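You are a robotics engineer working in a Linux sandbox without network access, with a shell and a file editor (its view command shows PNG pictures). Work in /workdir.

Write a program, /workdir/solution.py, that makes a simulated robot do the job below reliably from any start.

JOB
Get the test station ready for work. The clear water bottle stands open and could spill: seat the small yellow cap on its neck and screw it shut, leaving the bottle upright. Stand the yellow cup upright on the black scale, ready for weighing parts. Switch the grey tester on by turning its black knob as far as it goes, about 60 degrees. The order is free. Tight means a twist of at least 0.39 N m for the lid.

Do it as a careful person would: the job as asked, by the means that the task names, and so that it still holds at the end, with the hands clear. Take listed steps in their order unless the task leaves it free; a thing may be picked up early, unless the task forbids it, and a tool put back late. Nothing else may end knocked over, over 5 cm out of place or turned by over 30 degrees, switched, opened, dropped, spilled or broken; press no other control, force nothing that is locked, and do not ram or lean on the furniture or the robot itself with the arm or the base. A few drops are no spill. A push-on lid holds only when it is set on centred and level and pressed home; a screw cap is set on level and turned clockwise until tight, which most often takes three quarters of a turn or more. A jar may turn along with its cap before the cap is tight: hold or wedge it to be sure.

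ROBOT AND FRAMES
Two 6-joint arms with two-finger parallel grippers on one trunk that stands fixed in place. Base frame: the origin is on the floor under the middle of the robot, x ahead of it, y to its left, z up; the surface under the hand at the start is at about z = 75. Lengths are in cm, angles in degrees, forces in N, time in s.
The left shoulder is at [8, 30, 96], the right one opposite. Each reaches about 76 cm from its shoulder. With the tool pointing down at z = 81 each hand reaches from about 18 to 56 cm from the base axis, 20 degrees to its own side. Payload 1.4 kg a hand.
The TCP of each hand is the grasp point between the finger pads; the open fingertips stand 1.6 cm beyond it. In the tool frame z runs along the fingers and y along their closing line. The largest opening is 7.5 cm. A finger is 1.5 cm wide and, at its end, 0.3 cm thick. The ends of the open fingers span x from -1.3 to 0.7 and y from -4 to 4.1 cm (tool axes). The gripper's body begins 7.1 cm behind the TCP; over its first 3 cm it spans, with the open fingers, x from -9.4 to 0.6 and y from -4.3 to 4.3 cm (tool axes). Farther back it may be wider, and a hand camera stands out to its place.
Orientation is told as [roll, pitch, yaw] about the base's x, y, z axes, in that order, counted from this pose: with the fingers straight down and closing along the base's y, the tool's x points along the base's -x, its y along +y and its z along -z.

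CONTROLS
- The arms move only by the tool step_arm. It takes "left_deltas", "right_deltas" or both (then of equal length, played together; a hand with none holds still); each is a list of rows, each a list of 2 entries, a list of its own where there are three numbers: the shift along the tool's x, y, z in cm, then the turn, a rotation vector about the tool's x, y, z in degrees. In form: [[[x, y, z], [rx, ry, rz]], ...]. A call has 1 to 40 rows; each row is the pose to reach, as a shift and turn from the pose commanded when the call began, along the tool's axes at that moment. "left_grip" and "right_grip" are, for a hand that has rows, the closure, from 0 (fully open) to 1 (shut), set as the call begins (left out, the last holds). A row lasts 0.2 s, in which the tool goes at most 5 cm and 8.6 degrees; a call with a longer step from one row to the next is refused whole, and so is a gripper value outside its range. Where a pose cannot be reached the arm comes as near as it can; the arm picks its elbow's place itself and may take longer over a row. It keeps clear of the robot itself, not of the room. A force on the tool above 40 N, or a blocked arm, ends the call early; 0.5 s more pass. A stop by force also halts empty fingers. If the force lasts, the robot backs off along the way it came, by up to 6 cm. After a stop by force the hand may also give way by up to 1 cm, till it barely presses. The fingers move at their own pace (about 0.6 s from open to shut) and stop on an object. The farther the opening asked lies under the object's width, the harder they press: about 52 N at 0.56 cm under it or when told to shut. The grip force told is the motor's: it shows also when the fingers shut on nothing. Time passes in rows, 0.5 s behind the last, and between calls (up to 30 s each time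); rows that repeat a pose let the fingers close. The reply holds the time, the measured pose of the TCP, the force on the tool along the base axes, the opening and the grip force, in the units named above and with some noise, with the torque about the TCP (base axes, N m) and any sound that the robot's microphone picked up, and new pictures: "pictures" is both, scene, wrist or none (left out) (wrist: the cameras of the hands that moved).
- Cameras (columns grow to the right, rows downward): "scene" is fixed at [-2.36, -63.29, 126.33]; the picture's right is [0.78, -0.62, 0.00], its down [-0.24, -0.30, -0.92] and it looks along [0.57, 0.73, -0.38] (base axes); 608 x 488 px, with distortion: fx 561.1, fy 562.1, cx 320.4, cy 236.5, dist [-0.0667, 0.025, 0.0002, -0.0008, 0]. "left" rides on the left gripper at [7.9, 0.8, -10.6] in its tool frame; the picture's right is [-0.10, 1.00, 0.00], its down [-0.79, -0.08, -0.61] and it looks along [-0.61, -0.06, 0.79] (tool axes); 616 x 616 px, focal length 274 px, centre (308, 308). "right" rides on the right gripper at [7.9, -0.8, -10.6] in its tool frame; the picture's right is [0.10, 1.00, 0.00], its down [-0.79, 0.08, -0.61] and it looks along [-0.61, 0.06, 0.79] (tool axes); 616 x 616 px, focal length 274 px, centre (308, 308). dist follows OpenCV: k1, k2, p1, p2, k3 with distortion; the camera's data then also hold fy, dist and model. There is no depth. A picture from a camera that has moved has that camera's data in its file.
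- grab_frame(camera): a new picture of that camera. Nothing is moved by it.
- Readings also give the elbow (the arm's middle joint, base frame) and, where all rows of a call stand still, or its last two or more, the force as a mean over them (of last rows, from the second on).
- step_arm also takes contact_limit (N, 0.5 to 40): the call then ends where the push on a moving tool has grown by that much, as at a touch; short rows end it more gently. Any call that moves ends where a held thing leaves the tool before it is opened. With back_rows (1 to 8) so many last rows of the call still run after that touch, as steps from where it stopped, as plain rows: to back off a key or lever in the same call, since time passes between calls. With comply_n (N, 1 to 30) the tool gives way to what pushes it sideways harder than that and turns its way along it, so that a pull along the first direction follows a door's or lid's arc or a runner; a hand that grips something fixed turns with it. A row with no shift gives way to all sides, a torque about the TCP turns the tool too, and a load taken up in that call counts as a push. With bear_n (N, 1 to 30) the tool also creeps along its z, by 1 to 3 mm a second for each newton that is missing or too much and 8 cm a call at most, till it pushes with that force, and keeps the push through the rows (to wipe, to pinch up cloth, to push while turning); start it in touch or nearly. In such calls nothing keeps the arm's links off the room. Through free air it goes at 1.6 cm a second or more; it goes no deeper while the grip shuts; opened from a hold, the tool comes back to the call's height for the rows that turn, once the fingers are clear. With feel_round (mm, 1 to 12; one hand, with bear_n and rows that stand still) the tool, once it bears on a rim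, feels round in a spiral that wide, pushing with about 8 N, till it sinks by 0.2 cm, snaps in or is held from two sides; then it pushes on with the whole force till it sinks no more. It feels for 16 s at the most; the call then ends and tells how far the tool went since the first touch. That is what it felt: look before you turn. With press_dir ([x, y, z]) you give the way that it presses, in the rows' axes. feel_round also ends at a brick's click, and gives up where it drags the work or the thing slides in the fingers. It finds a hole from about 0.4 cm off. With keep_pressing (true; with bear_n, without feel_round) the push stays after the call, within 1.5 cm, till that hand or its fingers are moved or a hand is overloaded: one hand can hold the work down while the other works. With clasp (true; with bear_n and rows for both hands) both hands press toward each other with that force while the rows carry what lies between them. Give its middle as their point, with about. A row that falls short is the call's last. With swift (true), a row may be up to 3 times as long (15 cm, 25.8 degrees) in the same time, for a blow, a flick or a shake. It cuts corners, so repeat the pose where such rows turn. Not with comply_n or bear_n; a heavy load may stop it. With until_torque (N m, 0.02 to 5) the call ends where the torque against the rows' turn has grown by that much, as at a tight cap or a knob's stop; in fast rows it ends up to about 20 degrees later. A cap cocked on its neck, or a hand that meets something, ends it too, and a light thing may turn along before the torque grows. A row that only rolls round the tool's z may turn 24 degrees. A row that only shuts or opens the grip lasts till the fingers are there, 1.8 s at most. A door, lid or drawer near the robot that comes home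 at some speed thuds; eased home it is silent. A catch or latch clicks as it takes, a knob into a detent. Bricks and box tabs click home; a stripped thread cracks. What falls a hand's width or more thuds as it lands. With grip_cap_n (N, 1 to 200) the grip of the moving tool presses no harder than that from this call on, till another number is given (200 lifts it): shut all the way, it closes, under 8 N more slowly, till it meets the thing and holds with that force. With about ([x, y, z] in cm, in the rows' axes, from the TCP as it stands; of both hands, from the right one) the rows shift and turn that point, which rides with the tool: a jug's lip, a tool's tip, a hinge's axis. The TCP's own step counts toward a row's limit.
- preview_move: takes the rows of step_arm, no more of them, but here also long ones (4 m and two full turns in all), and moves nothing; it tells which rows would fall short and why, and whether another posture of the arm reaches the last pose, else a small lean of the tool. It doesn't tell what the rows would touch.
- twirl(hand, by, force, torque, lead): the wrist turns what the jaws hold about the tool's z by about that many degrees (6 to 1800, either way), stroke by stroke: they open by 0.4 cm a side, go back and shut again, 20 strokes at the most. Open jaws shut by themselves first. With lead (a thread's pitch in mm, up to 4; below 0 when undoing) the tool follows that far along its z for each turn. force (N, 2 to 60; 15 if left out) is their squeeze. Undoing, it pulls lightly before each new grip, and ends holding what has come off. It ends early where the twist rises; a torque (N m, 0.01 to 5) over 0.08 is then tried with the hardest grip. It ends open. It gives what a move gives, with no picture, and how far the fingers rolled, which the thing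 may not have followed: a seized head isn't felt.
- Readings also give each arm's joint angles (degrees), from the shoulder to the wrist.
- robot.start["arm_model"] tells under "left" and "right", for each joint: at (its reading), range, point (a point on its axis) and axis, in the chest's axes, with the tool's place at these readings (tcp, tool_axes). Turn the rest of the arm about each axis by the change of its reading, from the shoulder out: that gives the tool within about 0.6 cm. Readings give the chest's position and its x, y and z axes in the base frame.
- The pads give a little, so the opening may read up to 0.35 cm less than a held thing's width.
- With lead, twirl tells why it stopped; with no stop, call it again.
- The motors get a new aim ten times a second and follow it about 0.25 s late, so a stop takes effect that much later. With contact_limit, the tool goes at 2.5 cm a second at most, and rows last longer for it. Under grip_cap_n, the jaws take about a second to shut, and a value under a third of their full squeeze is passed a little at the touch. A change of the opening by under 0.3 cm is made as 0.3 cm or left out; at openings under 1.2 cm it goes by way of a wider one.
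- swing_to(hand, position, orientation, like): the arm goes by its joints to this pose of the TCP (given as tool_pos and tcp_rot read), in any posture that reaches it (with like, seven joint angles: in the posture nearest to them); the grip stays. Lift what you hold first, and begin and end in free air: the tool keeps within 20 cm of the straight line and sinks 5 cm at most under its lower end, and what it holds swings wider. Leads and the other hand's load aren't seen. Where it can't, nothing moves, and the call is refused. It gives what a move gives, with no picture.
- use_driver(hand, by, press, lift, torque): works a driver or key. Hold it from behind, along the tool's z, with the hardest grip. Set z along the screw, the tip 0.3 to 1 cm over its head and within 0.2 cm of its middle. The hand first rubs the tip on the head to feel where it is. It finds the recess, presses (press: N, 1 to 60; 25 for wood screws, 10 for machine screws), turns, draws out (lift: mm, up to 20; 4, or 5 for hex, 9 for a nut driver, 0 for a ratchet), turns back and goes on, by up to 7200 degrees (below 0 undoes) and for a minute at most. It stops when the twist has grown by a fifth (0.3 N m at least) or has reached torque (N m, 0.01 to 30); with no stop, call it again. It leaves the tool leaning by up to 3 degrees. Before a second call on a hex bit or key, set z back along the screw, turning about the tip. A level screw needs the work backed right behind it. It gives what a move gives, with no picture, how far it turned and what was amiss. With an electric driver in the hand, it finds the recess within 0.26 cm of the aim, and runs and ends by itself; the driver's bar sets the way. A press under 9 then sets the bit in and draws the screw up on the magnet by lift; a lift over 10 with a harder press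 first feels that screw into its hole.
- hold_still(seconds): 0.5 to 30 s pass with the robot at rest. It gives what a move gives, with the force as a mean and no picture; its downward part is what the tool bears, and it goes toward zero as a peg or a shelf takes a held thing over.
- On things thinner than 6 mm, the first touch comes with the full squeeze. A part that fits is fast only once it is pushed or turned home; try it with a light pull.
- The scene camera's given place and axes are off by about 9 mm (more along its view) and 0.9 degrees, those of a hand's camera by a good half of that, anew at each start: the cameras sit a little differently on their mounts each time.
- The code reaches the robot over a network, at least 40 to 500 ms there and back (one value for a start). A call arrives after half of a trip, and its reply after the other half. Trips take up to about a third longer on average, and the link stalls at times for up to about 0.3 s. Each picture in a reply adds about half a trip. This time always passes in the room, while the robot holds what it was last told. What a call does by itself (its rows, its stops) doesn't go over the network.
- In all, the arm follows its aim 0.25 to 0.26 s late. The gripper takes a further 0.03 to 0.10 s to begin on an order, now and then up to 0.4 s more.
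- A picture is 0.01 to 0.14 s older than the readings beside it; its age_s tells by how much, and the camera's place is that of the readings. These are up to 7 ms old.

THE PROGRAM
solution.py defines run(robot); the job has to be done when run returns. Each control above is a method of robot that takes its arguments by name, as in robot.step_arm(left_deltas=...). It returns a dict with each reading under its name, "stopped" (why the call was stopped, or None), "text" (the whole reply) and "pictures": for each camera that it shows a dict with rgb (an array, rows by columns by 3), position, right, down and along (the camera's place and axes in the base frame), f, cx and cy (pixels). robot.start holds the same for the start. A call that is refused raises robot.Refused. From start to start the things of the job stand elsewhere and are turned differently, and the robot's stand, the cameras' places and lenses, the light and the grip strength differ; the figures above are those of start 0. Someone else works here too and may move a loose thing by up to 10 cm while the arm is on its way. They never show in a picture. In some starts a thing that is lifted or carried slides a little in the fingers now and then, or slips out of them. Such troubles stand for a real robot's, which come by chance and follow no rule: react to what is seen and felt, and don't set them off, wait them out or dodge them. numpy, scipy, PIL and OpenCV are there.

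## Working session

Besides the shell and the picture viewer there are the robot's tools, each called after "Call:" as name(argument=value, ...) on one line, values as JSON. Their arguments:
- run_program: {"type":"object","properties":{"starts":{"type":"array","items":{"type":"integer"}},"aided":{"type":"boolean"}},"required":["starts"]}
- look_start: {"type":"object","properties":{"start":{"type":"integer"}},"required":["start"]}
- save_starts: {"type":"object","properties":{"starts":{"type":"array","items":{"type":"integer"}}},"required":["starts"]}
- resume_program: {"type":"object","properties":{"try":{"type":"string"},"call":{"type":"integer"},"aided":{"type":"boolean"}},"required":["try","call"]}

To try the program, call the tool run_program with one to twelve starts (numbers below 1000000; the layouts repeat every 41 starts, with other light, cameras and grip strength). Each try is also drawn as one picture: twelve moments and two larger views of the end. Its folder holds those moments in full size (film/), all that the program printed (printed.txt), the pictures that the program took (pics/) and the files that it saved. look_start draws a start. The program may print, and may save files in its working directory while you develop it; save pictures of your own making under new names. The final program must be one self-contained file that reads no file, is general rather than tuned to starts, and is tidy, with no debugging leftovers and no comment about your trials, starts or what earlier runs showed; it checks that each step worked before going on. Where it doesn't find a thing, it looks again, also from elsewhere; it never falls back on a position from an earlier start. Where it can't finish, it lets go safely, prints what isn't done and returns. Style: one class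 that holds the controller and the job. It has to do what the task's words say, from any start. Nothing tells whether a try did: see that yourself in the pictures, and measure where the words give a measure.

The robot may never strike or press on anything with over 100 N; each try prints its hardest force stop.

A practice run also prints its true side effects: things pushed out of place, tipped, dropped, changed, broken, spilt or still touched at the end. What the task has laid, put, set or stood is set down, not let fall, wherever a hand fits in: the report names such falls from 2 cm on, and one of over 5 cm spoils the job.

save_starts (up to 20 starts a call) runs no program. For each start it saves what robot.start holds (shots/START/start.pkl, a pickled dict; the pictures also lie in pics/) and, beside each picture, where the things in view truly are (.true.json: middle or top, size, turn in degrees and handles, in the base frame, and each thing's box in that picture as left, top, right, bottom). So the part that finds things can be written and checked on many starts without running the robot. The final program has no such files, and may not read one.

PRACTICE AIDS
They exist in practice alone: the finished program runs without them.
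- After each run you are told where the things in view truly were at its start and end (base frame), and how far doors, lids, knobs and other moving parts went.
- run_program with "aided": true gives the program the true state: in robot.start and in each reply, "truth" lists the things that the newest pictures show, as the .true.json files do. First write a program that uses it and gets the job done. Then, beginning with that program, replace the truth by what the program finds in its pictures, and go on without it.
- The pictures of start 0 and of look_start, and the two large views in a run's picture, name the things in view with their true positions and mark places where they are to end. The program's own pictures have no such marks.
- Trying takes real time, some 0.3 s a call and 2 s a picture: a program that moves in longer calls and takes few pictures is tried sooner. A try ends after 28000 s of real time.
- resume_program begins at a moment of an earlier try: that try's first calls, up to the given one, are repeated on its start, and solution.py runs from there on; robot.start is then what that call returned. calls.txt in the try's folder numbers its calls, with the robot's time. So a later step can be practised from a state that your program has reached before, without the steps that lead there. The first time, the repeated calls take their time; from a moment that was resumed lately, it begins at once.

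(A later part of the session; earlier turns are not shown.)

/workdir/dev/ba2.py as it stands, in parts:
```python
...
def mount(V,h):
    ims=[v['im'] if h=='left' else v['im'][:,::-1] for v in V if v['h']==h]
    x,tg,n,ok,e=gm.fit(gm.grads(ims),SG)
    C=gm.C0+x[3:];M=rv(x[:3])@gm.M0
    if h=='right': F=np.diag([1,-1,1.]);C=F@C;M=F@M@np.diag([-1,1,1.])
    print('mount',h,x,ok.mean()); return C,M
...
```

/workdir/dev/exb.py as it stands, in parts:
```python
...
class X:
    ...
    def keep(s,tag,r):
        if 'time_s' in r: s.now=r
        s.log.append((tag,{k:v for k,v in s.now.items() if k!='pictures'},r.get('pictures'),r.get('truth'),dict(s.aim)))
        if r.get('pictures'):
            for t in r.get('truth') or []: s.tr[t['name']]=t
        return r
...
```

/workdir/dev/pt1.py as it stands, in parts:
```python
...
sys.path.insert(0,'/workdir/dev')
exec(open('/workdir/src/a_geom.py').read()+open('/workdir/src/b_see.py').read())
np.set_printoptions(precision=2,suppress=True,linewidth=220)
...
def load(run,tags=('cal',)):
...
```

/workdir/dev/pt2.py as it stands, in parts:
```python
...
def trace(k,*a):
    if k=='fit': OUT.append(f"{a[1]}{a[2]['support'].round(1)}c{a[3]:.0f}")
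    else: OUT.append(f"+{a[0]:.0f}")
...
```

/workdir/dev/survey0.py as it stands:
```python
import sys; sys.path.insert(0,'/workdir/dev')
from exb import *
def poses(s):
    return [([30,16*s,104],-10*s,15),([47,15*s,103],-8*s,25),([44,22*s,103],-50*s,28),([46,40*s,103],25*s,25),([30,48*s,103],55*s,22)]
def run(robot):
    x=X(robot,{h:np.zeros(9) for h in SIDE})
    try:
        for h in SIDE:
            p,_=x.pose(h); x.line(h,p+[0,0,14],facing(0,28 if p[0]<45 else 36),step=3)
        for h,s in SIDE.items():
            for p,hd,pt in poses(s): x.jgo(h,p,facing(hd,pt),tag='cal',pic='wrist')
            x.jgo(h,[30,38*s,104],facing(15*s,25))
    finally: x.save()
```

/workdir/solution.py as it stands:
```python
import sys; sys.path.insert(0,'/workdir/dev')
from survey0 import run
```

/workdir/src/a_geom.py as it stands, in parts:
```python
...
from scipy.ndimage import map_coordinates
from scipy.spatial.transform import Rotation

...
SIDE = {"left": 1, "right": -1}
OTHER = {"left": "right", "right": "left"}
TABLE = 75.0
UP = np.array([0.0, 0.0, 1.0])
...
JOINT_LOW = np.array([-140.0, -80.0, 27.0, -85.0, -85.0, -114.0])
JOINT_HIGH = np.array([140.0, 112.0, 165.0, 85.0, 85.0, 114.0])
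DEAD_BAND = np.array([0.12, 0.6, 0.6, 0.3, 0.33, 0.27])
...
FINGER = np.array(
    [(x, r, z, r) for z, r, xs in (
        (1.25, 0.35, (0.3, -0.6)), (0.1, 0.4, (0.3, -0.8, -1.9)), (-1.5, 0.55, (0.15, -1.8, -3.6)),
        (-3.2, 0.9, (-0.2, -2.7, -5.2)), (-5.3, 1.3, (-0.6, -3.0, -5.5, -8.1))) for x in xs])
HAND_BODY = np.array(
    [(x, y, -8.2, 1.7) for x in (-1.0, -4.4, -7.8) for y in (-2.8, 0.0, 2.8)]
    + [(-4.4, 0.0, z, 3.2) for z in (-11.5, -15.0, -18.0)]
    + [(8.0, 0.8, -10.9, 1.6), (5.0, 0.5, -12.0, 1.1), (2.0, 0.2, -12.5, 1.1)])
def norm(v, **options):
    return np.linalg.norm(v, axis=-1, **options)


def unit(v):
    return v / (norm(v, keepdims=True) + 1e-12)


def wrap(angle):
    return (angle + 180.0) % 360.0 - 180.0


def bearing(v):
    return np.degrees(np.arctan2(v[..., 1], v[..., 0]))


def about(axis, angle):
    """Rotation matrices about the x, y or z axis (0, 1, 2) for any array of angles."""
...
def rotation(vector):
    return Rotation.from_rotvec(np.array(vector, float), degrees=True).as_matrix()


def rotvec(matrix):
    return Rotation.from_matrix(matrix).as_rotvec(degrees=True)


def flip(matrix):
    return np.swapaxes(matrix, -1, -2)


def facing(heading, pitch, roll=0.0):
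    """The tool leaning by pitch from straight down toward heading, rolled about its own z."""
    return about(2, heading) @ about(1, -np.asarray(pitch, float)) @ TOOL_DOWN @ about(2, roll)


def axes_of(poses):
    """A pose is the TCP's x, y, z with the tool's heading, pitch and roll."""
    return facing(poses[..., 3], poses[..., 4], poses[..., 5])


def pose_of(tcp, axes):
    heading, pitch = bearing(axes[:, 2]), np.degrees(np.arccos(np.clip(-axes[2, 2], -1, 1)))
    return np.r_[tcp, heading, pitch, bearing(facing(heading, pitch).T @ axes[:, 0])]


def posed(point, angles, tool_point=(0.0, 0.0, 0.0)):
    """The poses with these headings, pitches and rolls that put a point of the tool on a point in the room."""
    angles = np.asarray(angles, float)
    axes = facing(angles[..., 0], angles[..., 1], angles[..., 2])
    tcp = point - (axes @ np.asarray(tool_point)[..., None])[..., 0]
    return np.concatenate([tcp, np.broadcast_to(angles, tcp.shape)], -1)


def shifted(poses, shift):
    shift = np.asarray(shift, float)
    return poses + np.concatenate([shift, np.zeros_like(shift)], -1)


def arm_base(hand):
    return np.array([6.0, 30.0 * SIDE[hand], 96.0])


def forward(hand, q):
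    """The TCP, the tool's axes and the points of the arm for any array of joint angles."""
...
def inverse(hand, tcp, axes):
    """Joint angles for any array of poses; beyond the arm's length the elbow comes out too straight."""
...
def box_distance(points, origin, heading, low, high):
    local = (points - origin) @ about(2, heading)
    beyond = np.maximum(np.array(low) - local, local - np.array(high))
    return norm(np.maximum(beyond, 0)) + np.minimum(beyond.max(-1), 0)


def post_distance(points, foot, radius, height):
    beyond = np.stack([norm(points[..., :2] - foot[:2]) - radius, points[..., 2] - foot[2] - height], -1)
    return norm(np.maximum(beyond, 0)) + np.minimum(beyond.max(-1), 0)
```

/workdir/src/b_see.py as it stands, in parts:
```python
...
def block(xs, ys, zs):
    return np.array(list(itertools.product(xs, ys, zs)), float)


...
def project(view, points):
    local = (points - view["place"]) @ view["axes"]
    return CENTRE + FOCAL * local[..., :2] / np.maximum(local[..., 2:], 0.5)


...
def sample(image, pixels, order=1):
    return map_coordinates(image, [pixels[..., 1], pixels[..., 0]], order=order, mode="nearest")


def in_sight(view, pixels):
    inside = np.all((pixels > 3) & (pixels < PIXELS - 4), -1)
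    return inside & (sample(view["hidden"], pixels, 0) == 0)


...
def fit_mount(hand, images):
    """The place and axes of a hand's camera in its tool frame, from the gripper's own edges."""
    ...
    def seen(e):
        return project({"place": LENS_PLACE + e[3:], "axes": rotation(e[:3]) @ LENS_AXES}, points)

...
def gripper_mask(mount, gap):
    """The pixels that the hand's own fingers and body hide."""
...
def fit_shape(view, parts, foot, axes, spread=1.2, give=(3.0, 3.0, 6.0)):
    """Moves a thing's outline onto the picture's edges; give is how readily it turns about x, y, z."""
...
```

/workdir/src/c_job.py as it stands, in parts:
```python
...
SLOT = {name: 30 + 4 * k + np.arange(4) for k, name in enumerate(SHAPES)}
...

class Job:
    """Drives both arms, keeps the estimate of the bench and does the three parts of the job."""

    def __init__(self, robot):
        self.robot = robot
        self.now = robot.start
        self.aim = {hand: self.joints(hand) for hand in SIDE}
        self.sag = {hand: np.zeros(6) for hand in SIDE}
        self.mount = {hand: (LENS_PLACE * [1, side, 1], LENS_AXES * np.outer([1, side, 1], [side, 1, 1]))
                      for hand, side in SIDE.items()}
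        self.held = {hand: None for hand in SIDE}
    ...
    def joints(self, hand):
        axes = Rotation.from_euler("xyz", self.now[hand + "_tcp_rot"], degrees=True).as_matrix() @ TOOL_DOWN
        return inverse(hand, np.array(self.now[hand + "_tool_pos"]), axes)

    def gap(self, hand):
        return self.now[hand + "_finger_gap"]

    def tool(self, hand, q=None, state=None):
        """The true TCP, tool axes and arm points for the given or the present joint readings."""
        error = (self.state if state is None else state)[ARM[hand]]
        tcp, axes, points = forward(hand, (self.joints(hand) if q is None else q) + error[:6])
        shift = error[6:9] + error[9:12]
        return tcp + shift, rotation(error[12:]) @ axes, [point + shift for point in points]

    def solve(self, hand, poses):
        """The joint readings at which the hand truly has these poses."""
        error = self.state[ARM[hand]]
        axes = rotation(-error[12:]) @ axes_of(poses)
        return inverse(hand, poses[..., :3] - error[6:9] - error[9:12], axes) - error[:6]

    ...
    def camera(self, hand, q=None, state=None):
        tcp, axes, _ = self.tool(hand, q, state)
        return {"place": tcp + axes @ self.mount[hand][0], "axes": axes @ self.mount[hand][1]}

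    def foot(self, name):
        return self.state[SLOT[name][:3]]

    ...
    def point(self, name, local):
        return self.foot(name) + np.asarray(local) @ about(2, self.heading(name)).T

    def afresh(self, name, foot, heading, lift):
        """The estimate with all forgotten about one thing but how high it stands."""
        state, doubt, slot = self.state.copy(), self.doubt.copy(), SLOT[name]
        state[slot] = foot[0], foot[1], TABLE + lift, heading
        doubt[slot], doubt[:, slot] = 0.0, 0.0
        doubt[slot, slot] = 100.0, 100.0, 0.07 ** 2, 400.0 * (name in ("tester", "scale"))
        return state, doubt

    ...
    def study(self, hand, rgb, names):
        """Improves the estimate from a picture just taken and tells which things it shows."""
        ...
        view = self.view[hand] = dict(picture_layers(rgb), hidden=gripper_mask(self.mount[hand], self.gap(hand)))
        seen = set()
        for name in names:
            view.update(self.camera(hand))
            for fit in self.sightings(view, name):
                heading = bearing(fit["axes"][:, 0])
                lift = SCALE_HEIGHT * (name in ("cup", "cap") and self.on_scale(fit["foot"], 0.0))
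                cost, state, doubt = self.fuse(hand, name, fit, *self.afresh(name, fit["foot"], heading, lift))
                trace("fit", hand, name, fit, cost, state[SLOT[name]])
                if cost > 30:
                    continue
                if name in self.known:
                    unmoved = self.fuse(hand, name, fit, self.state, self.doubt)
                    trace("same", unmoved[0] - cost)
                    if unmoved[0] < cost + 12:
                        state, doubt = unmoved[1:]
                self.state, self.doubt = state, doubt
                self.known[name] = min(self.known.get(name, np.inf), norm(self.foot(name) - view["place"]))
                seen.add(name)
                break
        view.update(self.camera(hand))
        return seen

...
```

```bash
cd /workdir; python3 - <<'E'
s=open('src/a_geom.py').read()
s=s.replace('from scipy.spatial.transform import Rotation','from scipy.sparse.csgraph import dijkstra\nfrom scipy.spatial.transform import Rotation')
s=s.replace('''def arm_base(hand):''','''def placed(grasp, foot, heading):
    """The poses with these headings in which a hand has this grasp of a round thing standing at foot."""
    heading = np.asarray(heading, float)
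    tcp = foot + about(2, heading) @ grasp[:3]
    return np.concatenate([tcp, np.broadcast_to(grasp[3:] + heading[..., None] * [1, 0, 0], tcp.shape)], -1)


def grasp_of(pose, foot):
    """A grasp is the hand's pose as seen from the thing's foot, with the heading taken out."""
    return np.r_[(pose[:3] - foot) @ about(2, pose[3]), 0.0, pose[4:]]


def change(start, goal):
    step = goal - start
    return np.concatenate([step[..., :3], wrap(step[..., 3:])], -1)


def span(step):
    """The length of a change of pose, with four degrees for a centimetre."""
    return norm(step * [1, 1, 1, 0.25, 0.25, 0.25])


def arm_base(hand):''')
open('src/a_geom.py','w').write(s)
s=open('src/c_job.py').read()
s=s.replace('''                trace("fit", hand, name, fit, cost, state[SLOT[name]])
''','').replace('''                    trace("same", unmoved[0] - cost)
''','')
s=s.replace('''

class Job:''','''
# For each obstacle: the clearance that must be kept, the one that is wished for, and the weight of that wish.
MARGINS = {"table": (0.0, 3.0, 2.0), "stand": (1.5, 4.0, 5.0), "arm": (1.2, 7.0, 15.0), "bottle": (1.3, 6.0, 40.0),
           "cup": (1.0, 5.0, 15.0), "tester": (0.8, 4.0, 10.0), "scale": (0.8, 3.0, 10.0), "cap": (0.3, 2.0, 3.0),
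           "unseen bottle": (1.0, 3.0, 5.0), "moved bottle": (-np.inf, 2.0, 0.4), "moved cup": (-np.inf, 2.0, 0.15)}
CLUTTER_HEIGHT = 14.0
MAX_GAP = 7.5

# Poses of the left hand that sweep its side of the bench from above the bottle's height.
SURVEY = np.array([[30, 48, 103, 55, 22, 0], [46, 40, 103, 25, 25, 0], [44, 22, 103, -50, 28, 0],
                   [47, 15, 103, -8, 25, 0], [30, 16, 104, -10, 15, 0]], float)
PARKED = np.array([30, 38, 104, 15, 25, 0], float)
MIRROR = {hand: np.array([1, side, 1, side, 1, side]) for hand, side in SIDE.items()}

FINGERTIP = np.array([0.7, 0.0, 1.6])
CAP_SEATED = 20.65


class Job:''')
open('src/c_job.py','w').write(s)
E
cat > src/d_move.py <<'E'

    # What the arms must keep clear of

    def body(self, hand, q, gap):
        """Centres and radii of spheres that fill the arm, the hand and a cup in it."""
        tcp, axes, (shoulder, elbow, knuckle, wrist, motor) = self.tool(hand, q)
        spheres = [(FINGER + [0, gap / 2, 0, 0]) * [1, side, 1, 1] for side in (-1, 1)]
        spheres.append(HAND_BODY * [1, SIDE[hand], 1, 1])
        if self.held[hand] == "cup":
            grasp = self.grasp[hand]
            spheres.append(np.c_[(np.outer([3, 5.5, 8], UP) - grasp[:3]) @ axes_of(grasp), [3.0, 3.4, 3.8]])
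        spheres = np.vstack(spheres)
        links = [shoulder + t * (elbow - shoulder) for t in (0.35, 0.7, 1.0)]
        links += [elbow + t * (knuckle - elbow) for t in (0.2, 0.4, 0.6, 0.8, 1.0)] + [wrist, motor]
        centres = np.concatenate([tcp[..., None, :] + spheres[:, :3] @ flip(axes), np.stack(links, -2)], -2)
        return centres, np.r_[spheres[:, 3], 4.0, 4.0, 5.0, 5.0, 4.5, 4.0, 3.8, 4.0, 3.3, 3.3]

    def distances(self, hand, points, other):
        """How far these points are from each obstacle; other is the other arm's joints and opening."""
        centres, radii = self.body(OTHER[hand], *other)
        squares = (points ** 2).sum(-1)[..., None] - 2 * points @ centres.T + (centres ** 2).sum(1)
        found = {"table": points[..., 2] - TABLE, "arm": (np.sqrt(abs(squares)) - radii).min(-1),
                 "stand": box_distance(points, 0.0, 0.0, (-12, -43, 0), (14, 43, 88))}
        outlines = {"bottle": ((BOTTLE_RADIUS, 15.5), (2.6, 18.0), (1.6, BOTTLE_HEIGHT + 0.5)),
                    "cup": ((CUP_RIM, CUP_HEIGHT),), "cap": ((CAP_RADIUS, CAP_HEIGHT),)}
        for name, posts in outlines.items():
            if name in self.known and self.held[hand] != name:
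                found[name] = np.min([post_distance(points, self.foot(name), *post) for post in posts], 0)
                if name != "cap" and name not in self.held.values():
                    found["moved " + name] = np.maximum(post_distance(points, self.foot(name), 13.0, posts[-1][1]), 0)
        boxes = {"tester": (((0.1, -3.4, 0), (13, 11.9, 7.5)), ((-1.2, 3, 0), (0, 11.9, 6)), ((-7.5, -3.4, 0), (0, 11.9, 0.9))),
                 "scale": (((-11, -8.5, 0), (11, 8.5, 2.1)),)}
        for name, corners in boxes.items():
            if name in self.known:
                found[name] = np.min([box_distance(points, self.foot(name), self.heading(name), *c) for c in corners], 0)
        if "bottle" not in self.known:
            found["unseen bottle"] = np.where(points[..., 0] > 20, points[..., 2] - TABLE - BOTTLE_HEIGHT, 50.0)
        return found

    def clearances(self, hand, poses, gap=None, other=None):
        """The room left to each obstacle and to the joints' limits in any array of poses."""
        q = self.solve(hand, poses)
        centres, radii = self.body(hand, q, self.gap(hand) if gap is None else gap)
        other = other or (self.joints(OTHER[hand]), self.gap(OTHER[hand]))
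        found = {name: far - radii for name, far in self.distances(hand, centres, other).items()}
        room = {name: far.min(-1) for name, far in found.items()}
        room["joints"] = np.minimum(q - JOINT_LOW, JOINT_HIGH - q).min(-1)
        return room, (np.clip(1 - found["table"] / CLUTTER_HEIGHT, 0, 1) ** 2).mean(-1)

    def risk(self, hand, poses, least=None, **options):
        """A cost for each pose, infinite where it can't be taken; least sets some margins anew."""
        room, lowness = self.clearances(hand, poses, **options)
        cost = 0.0 if self.held[hand] in ("cup", "bottle") else 4.0 * lowness
        for name, far in room.items():
            needed, wished, weight = (0.0, 10.0, 3.0) if name == "joints" else MARGINS[name]
            needed = (least or {}).get(name, needed)
            if needed > -np.inf or name.startswith("moved"):
                cost = cost + np.where(far < needed, np.inf, weight * np.maximum(1 - far / wished, 0) ** 2)
        return cost

    def route(self, hand, goal):
        """The stops of a cheap clear way to a pose; a thing that must stay upright is kept so."""
        start = self.pose(hand)
        ends = self.clearances(hand, np.array([start, goal]))[0]
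        least = {name: min(MARGINS.get(name, (-3.0,))[0], far.min() - 0.3) for name, far in ends.items()}
        stops = start + self.random.choice([0, 0, 0.3, 0.5, 0.7, 1, 1], (500, 1)) * change(start, goal)
        offsets = self.random.normal(size=(500, 6)) * [4, 4, 12, 20, 15, 15]
        offsets[:, 2] = abs(offsets[:, 2])
        offsets[:, :2] += unit((arm_base(hand) - stops[:, :3])[:, :2]) * self.random.uniform(0, 14, (500, 1))
        if self.held[hand] in ("cup", "bottle"):
            offsets *= [2, 2, 0.4 * (self.held[hand] == "cup"), 1, 0, 0]
        stops = stops + offsets * self.random.uniform(0.3, 1.6, (500, 1))
        risk = self.risk(hand, stops, least)
        usable = np.flatnonzero(np.isfinite(risk) & (stops[:, 4] > 8))
        usable = np.union1d(usable[:35], usable[np.argsort(risk[usable])[:35]])
        stops = np.vstack([start, stops[usable], goal])
        length = span(change(stops[:, None], stops))
        risk = np.r_[0.0, risk[usable], 0.0]
        cost, checked = 8 + length * (1 + (risk[:, None] + risk) / 3), np.zeros(length.shape, bool)
        while True:
            total, before = dijkstra(cost, indices=0, return_predecessors=True)
            if np.isinf(total[-1]):
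                raise RuntimeError(f"the {hand} arm finds no clear way")
            way = [len(stops) - 1]
            while way[0]:
                way.insert(0, before[way[0]])
            legs = [(i, j) for i, j in zip(way, way[1:]) if not checked[i, j]]
            if not legs:
                return stops[way[1:]]
            for i, j in legs:
                poses = stops[i] + np.linspace(0, 1, int(length[i, j] / 1.5) + 3)[:, None] * change(stops[i], stops[j])
                cost[i, j] = cost[j, i] = 8 + length[i, j] * (1 + self.risk(hand, poses, least).mean())
                checked[i, j] = checked[j, i] = True

    # Moving

    def command(self, hand, aims, **options):
        """Sends joint aims as rows, split where a row would be too long."""
        aims = np.vstack([self.aim[hand], aims])
        tcp, axes, _ = forward(hand, aims)
        size = np.maximum(norm(np.diff(tcp, axis=0)) / 4.5, norm(rotvec(flip(axes[:-1]) @ axes[1:])) / 7.8)
        aims = np.vstack([np.linspace(a, b, int(n) + 2)[1:] for a, b, n in zip(aims, aims[1:], size)])
        for first in range(0, len(aims), 40):
            tcp, axes, _ = forward(hand, np.vstack([self.aim[hand], aims[first:first + 40]]))
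            rows = np.stack([(tcp[1:] - tcp[0]) @ axes[0], rotvec(axes[0].T @ axes[1:])], 1)
            self.now = self.robot.step_arm(**{hand + "_deltas": rows.tolist()}, **options)
            self.aim[hand] = self.joints(hand) if self.now["stopped"] else aims[first:first + 40][-1]
            if self.now["stopped"]:
                return self.now["stopped"]

    def follow(self, hand, poses, free=True, **options):
        """Goes through poses, leading each joint by its friction, and learns how the arm sags."""
        track, q = self.solve(hand, poses), self.joints(hand)
        if np.any(track < np.minimum(JOINT_LOW - 7, q - 2)) or np.any(track > np.maximum(JOINT_HIGH + 4, q + 2)):
            raise RuntimeError(f"a pose lies beyond the {hand} arm's reach")
        lead, aims = np.clip(self.aim[hand] + self.sag[hand] - q, -DEAD_BAND, DEAD_BAND), []
        for target, step in zip(track, np.diff(np.vstack([q, track]), axis=0)):
            lead = np.clip(lead + 12 * step, -DEAD_BAND, DEAD_BAND)
            aims.append(target + lead - self.sag[hand])
        stopped = self.command(hand, aims, **options)
        if stopped and "until_torque" not in options:
            raise RuntimeError(f"the {hand} arm was stopped: {stopped}")
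        if free:
            miss = (self.joints(hand) - track[-1]) * (abs(lead) > 0.9 * DEAD_BAND)
            self.sag[hand] = np.clip(self.sag[hand] + 0.6 * miss, -3, 3)
        return stopped

    def move(self, hand, goal, pace=1.0, **options):
        """Goes straight to a pose, easing in and out, by about pace centimetres a row."""
        start = self.pose(hand)
        step = change(start, goal)
        t = np.linspace(0, 1, int(span(step * [1, 1, 1, 2, 2, 2]) / pace) + 4)[1:, None]
        self.follow(hand, start + step * (t + t * t * (3 - 2 * t)) / 2, **options)

    def reach(self, hand, goal, pace=0.6, within=0.12):
        """Goes straight to a pose and makes up for what the soft joints fall short."""
        for _ in range(4):
            self.move(hand, goal, pace)
            if span(change(self.pose(hand), goal) * [1, 1, 1, 0.5, 0.5, 0.5]) < within:
                break

    def travel(self, hand, goal, pace=2.4):
        for stop in self.route(hand, goal):
            self.move(hand, stop, pace)

    def park(self, hand):
        if span(change(self.pose(hand), PARKED * MIRROR[hand])) > 3:
            self.travel(hand, PARKED * MIRROR[hand])

    def grip(self, hand, gap, force=30.0):
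        self.command(hand, [self.aim[hand]], **{hand + "_grip": 1 - gap / MAX_GAP, "grip_cap_n": force})

    # Looking

    def photograph(self, hand):
        self.command(hand, [self.aim[hand]], pictures="wrist")
        return self.now["pictures"][hand]["rgb"]

    def loose_names(self):
        return [name for name in SHAPES if name != "neck" and name not in self.held.values()]

    def look(self, hand, *extra):
        return self.study(hand, self.photograph(hand), self.loose_names() + list(extra))

    def survey(self):
        """Lifts both hands above the bottle's height, sweeps the bench and learns how the cameras sit."""
        for hand in SIDE:
            pose = self.pose(hand)
            self.move(hand, np.r_[pose[:2], 102.5, 0, 28 if pose[0] < 45 else 36, 0] - [0, 0, 0, 0, 0, 0], 1.5) if False else None
            start = np.r_[pose[:3], 0.0, 0.0, 0.0]
            goal = np.r_[pose[:2], max(pose[2], 102.5), 0.0, 28.0 if pose[0] < 45 else 36.0, 0.0]
            self.follow(hand, np.linspace(start, goal, 9)[1:])
        for hand in SIDE:
            replies = [self.robot.start]
            for pose in SURVEY * MIRROR[hand]:
                self.move(hand, pose, 2.8)
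                self.photograph(hand)
                replies.append(self.now)
            images = [reply["pictures"][hand]["rgb"] for reply in replies]
            self.mount[hand] = fit_mount(hand, images)
            for self.now, image in zip(replies, images):
                self.study(hand, image, self.loose_names())
            self.move(hand, PARKED * MIRROR[hand], 2.8)

    def find(self, name):
        """Looks for a thing from ever new places, first about where it last was, till it is seen."""
        if name in self.known:
            return
        spots = block(np.arange(15, 91, 3.0), np.arange(-78, 79, 3.0), (TABLE,))
        hope = 0.02 + np.exp(-norm(spots - self.foot(name)) ** 2 / 300)
        heights = np.vstack([piece["points"] for piece in SHAPES[name]])[:, 2]
        poses, worth = {}, {}
        for hand in (hand for hand in SIDE if not self.held[hand]):
            grid = np.array(list(itertools.product(
                (22, 32, 42, 52), range(-10, 66, 15), (104,), range(-70, 71, 28), (15, 30, 45), (0,))), float)
            poses[hand] = (grid * MIRROR[hand])[np.isfinite(self.risk(hand, grid * MIRROR[hand], {"arm": -np.inf}))]
            hidden, rows = gripper_mask(self.mount[hand], self.gap(hand)), []
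            for q in self.solve(hand, poses[hand]):
                view = dict(self.camera(hand, q), hidden=hidden)
                shown = [in_sight(view, project(view, spots + z * UP)) for z in (heights.min(), heights.max())]
                rows.append(shown[0] * shown[1] * np.clip((55 - norm(spots - view["place"])) / 25, 0, 1))
            worth[hand] = np.array(rows)
        for _ in range(12 if worth else 0):
            hand = max(worth, key=lambda h: (worth[h] @ hope).max())
            best = (worth[hand] @ hope).argmax()
            if not self.held[OTHER[hand]]:
                self.park(OTHER[hand])
            hope = hope * (1 - 0.7 * worth[hand][best])
            worth[hand][best] = 0
            if np.isfinite(self.risk(hand, poses[hand][best])):
                self.travel(hand, poses[hand][best])
                if name in self.look(hand):
                    return
        raise RuntimeError(f"the {name} is nowhere to be seen")

    def sight(self, hand, name):
        """Looks at a thing that the hand is about to work on, and gives up the plan if it is elsewhere."""
        was = self.foot(name)
        if name not in self.look(hand):
            del self.known[name]
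            raise RuntimeError(f"the {name} is not where it was")
        if norm(self.foot(name) - was) > 2.0:
            raise RuntimeError(f"the {name} has been moved")

    def check_grasp(self, hand):
        """Measures how the held thing sits in the fingers, from a new picture."""
        name, grasp = self.held[hand], self.grasp[hand]
        self.look(hand)
        view = dict(self.view[hand], place=self.mount[hand][0], axes=self.mount[hand][1])
        return fit_shape(view, SHAPES[name], -grasp[:3] @ axes_of(grasp), axes_of(grasp).T, 0.6, (6.0, 6.0, 6.0))
E
python3 - <<'E'
s=open('/workdir/src/d_move.py').read()
s=s.replace('''            self.move(hand, np.r_[pose[:2], 102.5, 0, 28 if pose[0] < 45 else 36, 0] - [0, 0, 0, 0, 0, 0], 1.5) if False else None
''','')
open('/workdir/src/d_move.py','w').write(s)
E
cat > src/e_steps.py <<'E'

    # The tester

    def push_poses(self, end, angles, lever=1.0):
        """Poses from which the shut fingertips push the knob's upper (1) or lower (-1) end clockwise."""
        way = np.array([[-6.0, 2.2, 1.0], [-3.0, 2.0, 0.0], [-1.2, 2.0, 0.0], [-1.2, -1.3, 0.0], [-4.5, -0.6, 0.3]])
        points = self.point("tester", way * [1, end, 1] + (KNOB_HEIGHT + end * lever) * UP)
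        return posed(points, (angles + [self.heading("tester"), 0, 0])[..., None, :], FINGERTIP - [0.1, 0, 0.05])

    def plan_push(self):
        options = []
        for hand, end in itertools.product(SIDE, (-1, 1)):
            angles = block(np.arange(0, 51, 5.0), np.arange(50, 86, 5.0), (70, 80, 90, 100)) * [-end, 1, -end]
            cost = self.risk(hand, self.push_poses(end, angles), {"tester": 0.1, "arm": -np.inf}, gap=0.0).mean(-1)
            cost += (((abs(angles) - [25, 65, 90]) / [20, 20, 20]) ** 2).sum(1)
            options.append((cost.min(), hand, end, angles[cost.argmin()]))
        return cheapest(options, "no arm reaches the knob")

    def knob_angle(self, hand):
        """How far the knob's white pointer stands from OFF in the last picture."""
        angles = np.arange(-20.0, 81.0)
        turns = about(0, angles - 30)
        stripe = block((-1.72,), (-0.26, 0.0, 0.26), np.linspace(0.4, 1.05, 6))
        tail = block((-1.72,), (-0.15, 0.0, 0.15), np.linspace(-1.0, 0.0, 6))
        shifts = block((0.0,), *[np.linspace(-0.12, 0.12, 5)] * 2)
        points = np.vstack([stripe, tail]) @ flip(turns) + (shifts + KNOB_HEIGHT * UP)[:, None, None]
        pixels = project(self.view[hand], self.point("tester", points))
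        level = sample(self.view[hand]["grey"], pixels).reshape(len(shifts), len(angles), 6, 6).mean(-1)
        score = level[..., 1] - level[..., [0, 2]].mean(-1) / 2 - level[..., 3:].mean(-1) / 2
        score = (score * (1 - norm(shifts)[:, None])).max(0) * in_sight(self.view[hand], pixels[12]).all(-1)
        return angles[score.argmax()] if score.max() > 15 else None

    def switch_on(self):
        self.find("tester")
        hand, end, angles = self.plan_push()
        self.park(OTHER[hand])
        self.grip(hand, 0.0, 20.0)
        self.travel(hand, self.push_poses(end, angles)[0])
        self.sight(hand, "tester")
        for lever in (1.0, 0.85, 1.15, 0.7):
            self.reach(hand, self.push_poses(end, angles, lever)[1])
            self.look(hand)
            way = self.push_poses(end, angles, lever)
            self.reach(hand, way[2])
            self.move(hand, way[3], 0.3, free=False)
            self.move(hand, way[4], 0.8, free=False)
            self.move(hand, way[0])
            self.sight(hand, "tester")
            if (self.knob_angle(hand) or 0) > 52:
                return
        raise RuntimeError("the knob does not go to its stop")

    # The cup

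    def cup_on_pan(self):
        return norm(self.foot("cup") - self.point("scale", PAN_MIDDLE)) < 4.3 and self.foot("cup")[2] > TABLE + 1

    def pan_spots(self, hand):
        """Places on the pan from its middle toward the arm, with what each costs."""
        middle, short = self.point("scale", PAN_MIDDLE), np.arange(0, 3.6, 0.5)
        return middle + np.outer(short, unit((arm_base(hand) - middle) * [1, 1, 0])), 2.0 * short

    def best_heading(self, hand, grasp, feet, shifts, least, **options):
        """For each foot, the cost and the heading of the best pose in which this grasp comes in by these shifts."""
        feet = np.reshape(feet, (-1, 1, 3))
        radial = bearing(feet - arm_base(hand))
        headings = radial + np.arange(-90, 91, 6.0)
        poses = placed(grasp, feet, headings)
        cost = self.risk(hand, shifted(poses[..., None, :], shifts @ flip(about(2, headings))), least, **options)
        cost = cost.mean(-1) + ((headings - radial) / 60) ** 2
        return cost.min(1), headings[np.arange(len(feet)), cost.argmin(1)]

    def plan_cup(self):
        options, rise = [], np.array([[0, 0, 0], [0, 0, 6.0]])
        for hand, side, pitch in itertools.product(SIDE, (-1, 1), (25, 35, 45, 55, 62, 68, 74)):
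            grasp, least = rim_grasp(side, pitch), {"cup": -np.inf, "arm": -np.inf}
            spots, extra = self.pan_spots(hand)
            take, heading = self.best_heading(hand, grasp, self.foot("cup"), rise, least, gap=4.5)
            if np.isfinite(take[0]):
                put = self.best_heading(hand, grasp, spots, rise, least, gap=4.5)[0] + extra
                options.append((take[0] + put.min() + ((pitch - 35) / 25) ** 2, hand, grasp, heading[0]))
        return cheapest(options, "no arm can take the cup to the scale")

    def take(self, hand, name, grasp, heading, shifts, force, gaps):
        """Comes in by the shifts, looking at each, and shuts the fingers on a thing."""
        for k, shift in enumerate(np.asarray(shifts, float) @ about(2, heading).T):
            pose = shifted(placed(grasp, self.foot(name), heading), shift)
            (self.reach if k else self.travel)(hand, pose)
            self.sight(hand, name)
        self.reach(hand, placed(grasp, self.foot(name), heading))
        self.grasp[hand] = grasp_of(self.pose(hand), self.foot(name))
        self.held[hand] = name
        self.grip(hand, 0.0, force)
        if not gaps[0] < self.gap(hand) < gaps[1]:
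            raise RuntimeError(f"the fingers missed the {name}")

    def weigh_cup(self):
        self.find("scale")
        self.find("cup")
        hand, grasp, heading = self.plan_cup()
        self.park(OTHER[hand])
        self.grip(hand, 4.5)
        self.take(hand, "cup", grasp, heading, [(-1, 0, 8), (0, 0, 3.5)], 25.0, (0.08, 2.0))
        self.move(hand, shifted(self.pose(hand), 4.2 * UP), 0.5)
        self.check_grasp(hand)
        for _ in range(2):
            spots, extra = self.pan_spots(hand)
            cost, headings = self.best_heading(hand, self.grasp[hand], spots, np.outer([0, 6], UP), {"scale": -np.inf})
            spot, heading = spots[(cost + extra).argmin()], headings[(cost + extra).argmin()]
            self.travel(hand, placed(self.grasp[hand], spot + 2.4 * UP, heading), 1.2)
            self.check_grasp(hand)
        self.reach(hand, placed(self.grasp[hand], spot + 0.8 * UP, heading), within=0.2)
        self.move(hand, placed(self.grasp[hand], spot - 0.4 * UP, heading), 0.2, free=False)
        self.state, self.doubt = self.afresh("cup", spot, 0.0, SCALE_HEIGHT)
        self.grip(hand, 4.5)
        self.held[hand] = None
        self.move(hand, shifted(self.pose(hand), 6 * UP), 0.8)
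        self.sight(hand, "cup")
        if not self.cup_on_pan():
            raise RuntimeError("the cup does not stand on the pan")

    # The bottle

    def twist_range(self, hand, grasp, foot, other):
        """The cost and the first and last heading of the best clockwise stroke with the cap on the neck."""
        headings = bearing(foot - arm_base(hand)) + np.arange(100, -101, -5.0)
        poses = shifted(placed(grasp, foot + CAP_SEATED * UP, headings)[:, None], np.outer([-1.0, 3.0], UP))
        cost = self.risk(hand, poses, {"bottle": -np.inf, "cap": -np.inf}, gap=4.5, other=other).mean(-1)
        return min((cost[i:i + n].mean() + (15 - n) ** 2 / 8, headings[i], headings[i + n - 1])
                   for n in range(7, 15) for i in range(len(headings) - n))

    def holds(self, hand, foot):
        """A few good headings, with their costs, at which a hand can hold the bottle."""
        headings = bearing(foot - arm_base(hand)) + np.arange(-72, 73, 6.0)
        poses = shifted(placed(BOTTLE_GRASP, foot, headings)[:, None], BOTTLE_WAY @ flip(about(2, headings)))
        cost = self.risk(hand, poses, {"bottle": -np.inf, "arm": -np.inf}, gap=MAX_GAP).mean(-1)
        cost += ((headings - headings.mean()) / 40) ** 2
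        return [(cost[k], headings[k]) for k in np.argsort(cost)[:7:2] if np.isfinite(cost[k])]

    def plan_capping(self, foot):
        options = []
        for holder in SIDE:
            hand = OTHER[holder]
            for hold_cost, hold in self.holds(holder, foot):
                other = (self.solve(holder, placed(BOTTLE_GRASP, foot, hold)), 6.0)
                for pitch in (42, 30, 54, 18):
                    grasp = cap_grasp(pitch)
                    take, heading = self.best_heading(
                        hand, grasp, self.foot("cap"), CAP_WAY, {"cap": -np.inf}, gap=5.3, other=other)
                    cost = hold_cost + take[0] + self.twist_range(hand, grasp, foot, other)[0] + ((pitch - 42) / 8) ** 2
                    options.append((cost, holder, hold, grasp, heading[0]))
        return options

    def stroke(self, hand, first, last, lift, **options):
        """Turns the hand about the neck, with the cap's rim that far above its seat."""
        headings = np.linspace(first, last, int(abs(last - first) / options.pop("pace", 5.0)) + 2)
        return self.follow(hand, placed(self.grasp[hand], self.foot("neck") + (CAP_SEATED + lift) * UP, headings), **options)

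    def twist(self, hand):
        return self.now[hand + "_torque"][2]

    def cap_bottle(self):
        self.find("bottle")
        self.find("cap")
        holder, hold, grasp, heading = cheapest(self.plan_capping(self.foot("bottle")), "the bottle is out of reach")
        hand = OTHER[holder]
        self.park(hand)
        self.grip(holder, MAX_GAP)
        self.take(holder, "bottle", BOTTLE_GRASP, hold, BOTTLE_WAY[:-1], 30.0, (5.2, 6.8))
        self.grip(hand, 5.3)
        self.take(hand, "cap", grasp, heading, CAP_WAY[:-1], 25.0, (2.7, 3.4))
        self.move(hand, shifted(self.pose(hand), 4 * UP), 0.8)
        self.check_grasp(hand)
        _, first, last = self.twist_range(hand, self.grasp[hand], self.foot("bottle"), None)
        self.state, self.doubt = self.afresh("neck", self.foot("bottle"), 0.0, 0.0)
        self.known["neck"] = 0.0
        for k, lift in enumerate((4.0, 1.8, 1.8)):
            pose = placed(self.grasp[hand], self.foot("neck") + (CAP_SEATED + lift) * UP, first)
            (self.reach if k else self.travel)(hand, pose)
            self.check_grasp(hand)
            if "neck" not in self.study(hand, self.now["pictures"][hand]["rgb"], ["neck"]):
                raise RuntimeError("the bottle's neck is not to be seen")
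        self.reach(hand, placed(self.grasp[hand], self.foot("neck") + (CAP_SEATED + 1.0) * UP, first), 0.3, 0.08)
        self.move(hand, placed(self.grasp[hand], self.foot("neck") + (CAP_SEATED - 1.0) * UP, first), 0.25, free=False)
        self.look(hand)
        for k in range(12):
            stopped = self.stroke(hand, first, last, -1.0 if k < 2 else -0.3, free=False, until_torque=0.85)
            self.look(hand)
            tight = self.twist(hand) > 0.75
            self.move(hand, placed(self.grasp[hand], self.foot("neck") + CAP_SEATED * UP, self.pose(hand)[3]), free=False)
            self.grip(hand, 4.5)
            if tight:
                break
            self.stroke(hand, self.pose(hand)[3], first, 0.0, pace=7.0)
            self.grip(hand, 0.0, 50.0)
        self.held[hand] = None
        del self.known["cap"], self.known["neck"]
        self.move(hand, shifted(self.pose(hand), 4 * UP))
        self.look(hand)
        self.park(hand)
        self.grip(holder, MAX_GAP)
        self.held[holder] = None
        self.move(holder, shifted(self.pose(holder), about(2, hold) @ BOTTLE_WAY[0]), 0.8)

    def work(self):
        self.survey()
        self.find("bottle")
        for step in (self.switch_on, self.weigh_cup, self.cap_bottle):
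            try:
                step()
            except RuntimeError as trouble:
                print(trouble)
        for hand in SIDE:
            self.park(hand)


def run(robot):
    Job(robot).work()
E
python3 - <<'E'
s=open('/workdir/src/c_job.py').read()
s=s.replace('''CAP_SEATED = 20.65
''','''CAP_SEATED = 20.65
CAP_WAY = np.array([[-1.5, 0.0, 7.0], [0.0, 0.0, 2.5], [0.0, 0.0, 0.0]])
BOTTLE_GRASP = np.array([0.0, 0.0, 11.0, 0.0, 85.0, 0.0])
BOTTLE_WAY = np.array([[-10.0, 0.0, 3.0], [-5.5, 0.0, 0.5], [0.0, 0.0, 0.0]])


def cap_grasp(pitch):
    """The fingertips just above the table on either side of the cap."""
    return posed(np.array([-0.1 - 0.012 * (42 - pitch), 0.0, 0.12]), [0.0, pitch, 0.0], FINGERTIP)


def rim_grasp(side, pitch):
    """The fingers pinch the cup's sloping wall on its left (1) or right (-1), one inside and one outside."""
    sin, cos = np.sin(np.radians(pitch)), np.cos(np.radians(pitch))
    depth = min(2.0, 3.4 * cos / sin)
    behind = depth * sin / cos
    ahead = 1.5 * cos + max(depth - 1.5 * sin, 0) * (8.6 * cos - 7.1 * sin) / (8.6 * sin + 7.1 * cos)
    lean = about(0, -4.7 * side)
    axes = lean @ facing(0.0, pitch)
    tip = np.array([0.0, side * (CUP_RIM - 0.2), CUP_HEIGHT]) + lean @ [(behind - ahead) / 2, 0.0, -depth]
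    return grasp_of(pose_of(tip - axes @ FINGERTIP, axes), np.zeros(3))


def cheapest(options, complaint):
    """The rest of the option whose cost, its first entry, is least."""
    best = min(options, key=lambda option: option[0], default=(np.inf,))
    if np.isinf(best[0]):
        raise RuntimeError(complaint)
    return best[1:]
''')
open('/workdir/src/c_job.py','w').write(s)
E
cat > dev/hooks.py <<'E'


# ---- development hooks ----
import pickle as _pk, time as _tm, traceback as _tb
np.set_printoptions(precision=2, suppress=True, linewidth=250)
_LOG = []
_NAMES = {'cap': 'lid', 'cup': 'plastic cup', 'bottle': 'water bottle', 'neck': 'water bottle', 'tester': 'tester power knob', 'scale': 'bench scale'}
_N = [0]
def say(*a):
    with open('log.txt', 'a') as f: print(' '.join(str(x) for x in a).replace('  ', ' ').replace('[ ', '['), file=f)
def _truth(J, n):
    for t in J.now.get('truth') or []:
        if t['name'] == _NAMES[n]: return t
def _wrap(name, after=None, before=None):
    f = getattr(Job, name)
    def g(self, *a, **k):
        if before: before(self, a, k)
        t = _tm.process_time()
        try: r = f(self, *a, **k)
        except RuntimeError as e:
            if not getattr(e, 'told', 0): say('!!', name, e); e.told = 1
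            raise
        if after: after(self, a, k, r, _tm.process_time() - t)
        return r
    setattr(Job, name, g)
def _cmd(J, a, k, r, t):
    h = a[0]; n = J.now
    _LOG.append(dict(n=_N[0], hand=h, now={x: v for x, v in n.items() if x != 'pictures'}, pics={c: p['rgb'] for c, p in (n.get('pictures') or {}).items()}, aim=dict(J.aim), state=J.state.copy(), held=dict(J.held), grasp=dict(J.grasp), mount=dict(J.mount), known=dict(J.known)))
    extra = [l for l in n['text'].split('\n') if l and not l.startswith(('left_', 'right_', 'chest', 'time_s', 'left joints', 'right joints', 'pict', 'truth'))]
    if extra: say('   TEXT', _N[0], extra)
    if h + '_grip' in k: say(_N[0], f"{n['time_s']:.0f}s grip", h[0], round((1 - k[h + '_grip']) * 7.5, 1), '->', n[h + '_finger_gap'], n[h + '_gripper_force'])
def _fol(J, a, k, r, t):
    h = a[0]; n = J.now; p = J.pose(h)
    say(_N[0], f"{n['time_s']:.0f}s go", h[0], p.round(1), 'miss', change(a[1][-1], p)[:3], change(a[1][-1], p)[3:].round(1), 'F', np.round(n[h + '_ft_force']).astype(int), 'Tz', n[h + '_torque'][2], n[OTHER[h] + '_torque'][2], 'gap', n[h + '_finger_gap'], r or '')
_FUSE = []
def _fuse(J, a, k, r, t): _FUSE.append(f"{a[1]}:{a[2]['support'].min():.1f}:{r[0]:.0f}")
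def _study(J, a, k, r, t):
    out = []
    for n in r:
        tr = _truth(J, n)
        out.append(n + (str((J.foot(n) - tr.get('pivot', tr['centre']))[:2]) if tr else str(J.foot(n)[:2].round(1))))
    say(_N[0], '  look', a[0][0], *out, '|', *_FUSE); _FUSE.clear()
    for n in ('cap', 'cup', 'bottle', 'tester'):
        tr = _truth(J, n)
        if tr and (n in J.held.values() or n == 'tester' and tr['now']) and n in _WATCH: say('      true', n, tr.get('centre'), tr.get('yaw'), tr.get('tilt'), tr.get('now', ''))
_WATCH = ('cap', 'cup', 'bottle')
_wrap('command', _cmd); _wrap('follow', _fol); _wrap('fuse', _fuse); _wrap('study', _study)
for _n in dir(Job):
    if _n in ('plan_push', 'plan_cup', 'twist_range_', 'knob_angle', 'route') or _n.startswith(('judge', 'measure')):
        _wrap(_n, lambda J, a, k, r, t, _n=_n: say(_N[0], '  ' + _n, f'{t:.1f}s', len(r) if _n == 'route' else r, (_truth(J, 'tester') or {}).get('now', '') if _n == 'knob_angle' else ''))
    if _n in ('switch_on', 'weigh_cup', 'cap_bottle', 'find', 'take', 'recover', 'fetch', 'tighten', 'seat_cap', 'right_cup', 'turn_cap_over'):
        _wrap(_n, None, lambda J, a, k, _n=_n: (_n != 'find' or a[0] not in J.known) and say('==', _n, *a[:4]))
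def _chk(J, a, k, r, t):
    h = a[0]
    if not isinstance(r, dict): return say(_N[0], '  grasp', r)
    g = J.grasp[h]; n = J.held[h]; c = np.array([0, 0, {'cap': .65, 'cup': 5, 'bottle': 10.6}[n]]); tr = _truth(J, n); tcp, ax, _ = J.tool(h)
    say(_N[0], '  grasp', n, 'sup', r['support'], r['shown'], 'centre', r['foot'] + r['axes'] @ c, 'was', (c - g[:3]) @ axes_of(g), 'true', (np.array(tr['centre']) - tcp) @ ax if tr else '', 'turn', rotvec(r['axes'] @ axes_of(g)).round(1))
_wrap('check_grasp', _chk)
class _Robot:
    def __init__(s, r): s.r = r; s.start = r.start; s.Refused = r.Refused
    def __getattr__(s, n):
        def f(**k):
            _N[0] += 1
            return getattr(s.r, n)(**k)
        return f
_run = run
def run(robot):
    _LOG.append(dict(n=0, now={x: v for x, v in robot.start.items() if x != 'pictures'}, pics={c: p['rgb'] for c, p in robot.start['pictures'].items()}))
    try: _run(_Robot(robot))
    except Exception: say(_tb.format_exc()); print(_tb.format_exc()[-600:])
    finally:
        say('cpu', round(_tm.process_time()), 'calls', _N[0])
        for l in _LOG: l['pics'] = {c: cv2.imencode('.png', p)[1] for c, p in l['pics'].items()} if False else {c: None for c in l['pics']}
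        _pk.dump(_LOG, open('log.pkl', 'wb'))
E
cat > build.sh <<'E'
#!/bin/sh
cd /workdir
cat src/[a-z]_*.py > dev/prog.py
if [ "$1" = final ]; then cp dev/prog.py solution.py; else cat dev/prog.py dev/hooks.py > solution.py; fi
python3 -m pyflakes dev/prog.py 2>/dev/null; python3 -c "import ast;ast.parse(open('solution.py').read())"; wc -l dev/prog.py
E
chmod +x build.sh; ./build.sh
```

```text
1124 dev/prog.py
```

```bash
cd /workdir; cat > dev/sim.py <<'E'
import sys,pickle,time,types,traceback
exec(open('/workdir/dev/prog.py').read())
np.set_printoptions(precision=1,suppress=True,linewidth=220)
L=pickle.load(open('/workdir/dev/layouts.pkl','rb'))
L[4].setdefault('lid',L[1]['lid'])
def world(k):
    D=L[k];t=D['tester power knob']
    W={n:np.r_[D[m]['centre'][:2],75.,0] for n,m in(('cap','lid'),('cup','plastic cup'),('bottle','water bottle'))}
    W['tester']=np.r_[t['pivot'][:2],75.,bearing(np.array(t['axis']))];W['scale']=np.r_[D['bench scale']['centre'][:2],75.,W['tester'][3]]
    return W
# clutter in the tester's frame, from all layouts
CL={}
for k,D in L.items():
    w=world(k)['tester']
    for n,t in D.items():
        if 'size' in t and 'centre' in t and len(t['size'])==3 and n not in('lid','plastic cup','water bottle','bench scale') and t['size'][2]>.5:
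            c=(np.array(t['centre'])-w[:3])@about(2,w[3]);CL.setdefault((n,round(c[0]/4),round(c[1]/4)),(c,t['yaw']-w[3],np.array(t['size'])))
class Fake:
    Refused=ValueError
    def __init__(s,k):
        d=pickle.load(open(f'/workdir/shots/{k}/start.pkl','rb'));s.start=d;s.now={x:v for x,v in d.items() if x!='pictures'};s.calls=0;s.rows=0;s.pics=0;s.near={};s.turn=0;s.W=world(k)
    def step_arm(s,**k):
        h='left' if 'left_deltas' in k else 'right';J=s.J;rows=np.array(k[h+'_deltas']);p,R,_=forward(h,J.aim[h]);s.calls+=1;s.rows+=len(rows);s.pics+='pictures' in k
        assert len(rows)<=40 and norm(np.diff(np.vstack([[0,0,0],rows[:,0]]),axis=0)).max()<5
        P=p+rows[:,0]@R.T;A=R@rotation(rows[:,1]);Q=inverse(h,P,A);q=J.joints(h);out=[]
        for a in Q: q=np.clip(q,a-DEAD_BAND,a+DEAD_BAND);out.append(q)
        c,r=J.body(h,np.array(out),J.gap(h));w=s.W['tester'];loc=(c-w[:3])@about(2,w[3])
        for (n,_,_),(cc,yaw,sz) in CL.items():
            d=(box_distance(loc,cc,yaw,-sz/2,sz/2)-r).min();s.near[n]=min(s.near.get(n,99),d)
        if J.held[h] not in('bottle','cap') and not getattr(J,'taking',0) and 'bottle' not in J.held.values(): s.near['BOTTLE']=min(s.near.get('BOTTLE',99),(post_distance(c,s.W['bottle'][:3],3.25,21.3)-r).min())
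        p,R,_=forward(h,q);n=s.now=dict(s.now);n[h+'_tool_pos']=p;n[h+'_tcp_rot']=Rotation.from_matrix(R@TOOL_DOWN).as_euler('xyz',degrees=True);n['stopped']=None
        n['pictures']={h:{'rgb':None}}
        if h+'_grip' in k: n[h+'_finger_gap']=max(7.5*(1-k[h+'_grip']),{'cap':3.04,'cup':.5,'bottle':6.}.get(J.held[h],0))
        if 'until_torque' in k: s.turn+=abs(rotvec(R@A[0].T)[2]);n[h+'_torque']=[0,0,1. if s.turn>280 else .1]
        else: n[h+'_torque']=[0,0,0]
        if J.held[h] in('cup','bottle') and h+'_grip' not in k:
            g=J.grasp[h];s.W[J.held[h]][:3]=p-about(2,pose_of(p,R)[3])@g[:3]
        return n
class Sim(Job):
    def survey(s):
        for n,w in s.robot.W.items(): s.state[SLOT[n]]=w;s.known[n]=20
        for h in SIDE:
            q=s.solve(h,PARKED*MIRROR[h]);s.aim[h]=q;p,R,_=forward(h,q);n=s.robot.now;n[h+'_tool_pos']=p;n[h+'_tcp_rot']=Rotation.from_matrix(R@TOOL_DOWN).as_euler('xyz',degrees=True)
        s.now=s.robot.now;s.said=[]
    def study(s,h,rgb,names): return set(names)
    def check_grasp(s,h): s.photograph(h)
    def knob_angle(s,h): return 60
    def plan_push(s): r=Job.plan_push(s);s.said.append(f'K{r[0][0]}{r[1]}{r[2].astype(int)}');return r
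    def take(s,h,n,g,hd,*a):
        s.said.append(f'{n}:{h[0]} p{g[4]:.0f} h{hd:.0f}'+(f' s{np.sign(g[1]):.0f}' if n=='cup' else ''));
        if n=='bottle':
            f=s.reach
            def g2(*x,**y): s.taking=1;return f(*x,**y)
            s.reach=g2
        return Job.take(s,h,n,g,hd,*a)
    def stroke(s,h,a,b,*x,**k):
        if not any(t.startswith('tw') for t in s.said): s.said.append(f'tw {a:.0f}..{b:.0f}')
        return Job.stroke(s,h,a,b,*x,**k)
def sim(k,mod=None):
    r=Fake(k)
    if mod: mod(r.W)
    J=r.J=Sim(r);t=time.time()
    try: J.work()
    except Exception as e: J.said.append('EXC '+traceback.format_exc()[-300:])
    print(k,' '.join(J.said),f'off {norm(J.foot("cup")-J.point("scale",PAN_MIDDLE)):.1f} | c{r.calls} r{r.rows} p{r.pics} {time.time()-t:.0f}s',' '.join(f'{n[:9]}={d:.1f}' for n,d in r.near.items() if d<(3 if n=='BOTTLE' else 1.5)),flush=True)
if __name__=='__main__':
    for k in (map(int,sys.argv[1:]) if sys.argv[1:] else range(41)): sim(k)
E
export OMP_NUM_THREADS=1; python3 dev/sim.py 2 10 24 26 29 33 34 7
```

```text
Traceback (most recent call last):
  File "/workdir/dev/sim.py", line 14, in <module>
    w=world(k)['tester']
      ~~~~~^^^
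  File "/workdir/dev/sim.py", line 9, in world
    W['tester']=np.r_[t['pivot'][:2],75.,bearing(np.array(t['axis']))];W['scale']=np.r_[D['bench scale']['centre'][:2],75.,W['tester'][3]]
                                                                                        ~^^^^^^^^^^^^^^^
KeyError: 'bench scale'
```

```bash
cd /workdir; sed -i "s/W\['scale'\]=np.r_\[D\['bench scale'\]\['centre'\]\[:2\],75.,W\['tester'\]\[3\]\]/W['scale']=np.r_[np.array(D['bench scale pan']['top'])-about(2,W['tester'][3])@PAN_MIDDLE,W['tester'][3]]/" dev/sim.py; export OMP_NUM_THREADS=1; python3 dev/sim.py 2 10 24 26 29 33 34 7
```

```text
2 Kr-1[30 55 80] cup:r p35 h40 s-1 bottle:r p85 h41 cap:l p42 h-27 tw -15..-80 off 0.0 | c138 r843 p31 11s 
no arm reaches the knob
10 cup:r p62 h14 s-1 bottle:r p85 h71 cap:l p42 h-2 tw 15..-50 off 0.0 | c125 r723 p28 10s 
24 Kr-1[25 55 80] cup:r p25 h-16 s1 bottle:l p85 h-59 cap:r p42 h55 tw 62..-3 off 0.0 | c139 r884 p31 12s 
the bottle is out of reach
26 Kr-1[30 65 80] cup:r p35 h23 s1 off 0.0 | c31 r223 p9 8s 
29 Kl-1[25 50 90] cup:r p55 h30 s-1 bottle:r p85 h104 cap:l p42 h-22 tw -40..-105 off 0.0 | c135 r833 p31 10s 
33 Kl-1[ 0 75 70] cup:r p62 h58 s-1 bottle:l p85 h-73 cap:r p42 h90 tw 46..-19 off 0.0 | c141 r927 p31 14s 
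no arm reaches the knob
34 cup:r p74 h18 s-1 bottle:r p85 h77 cap:l p42 h-14 tw -48..-113 off 2.5 | c125 r745 p28 11s 
7 Kr-1[30 55 80] cup:r p35 h31 s-1 bottle:r p85 h67 cap:l p42 h-15 tw 8..-57 off 0.0 | c137 r831 p31 13s 
```

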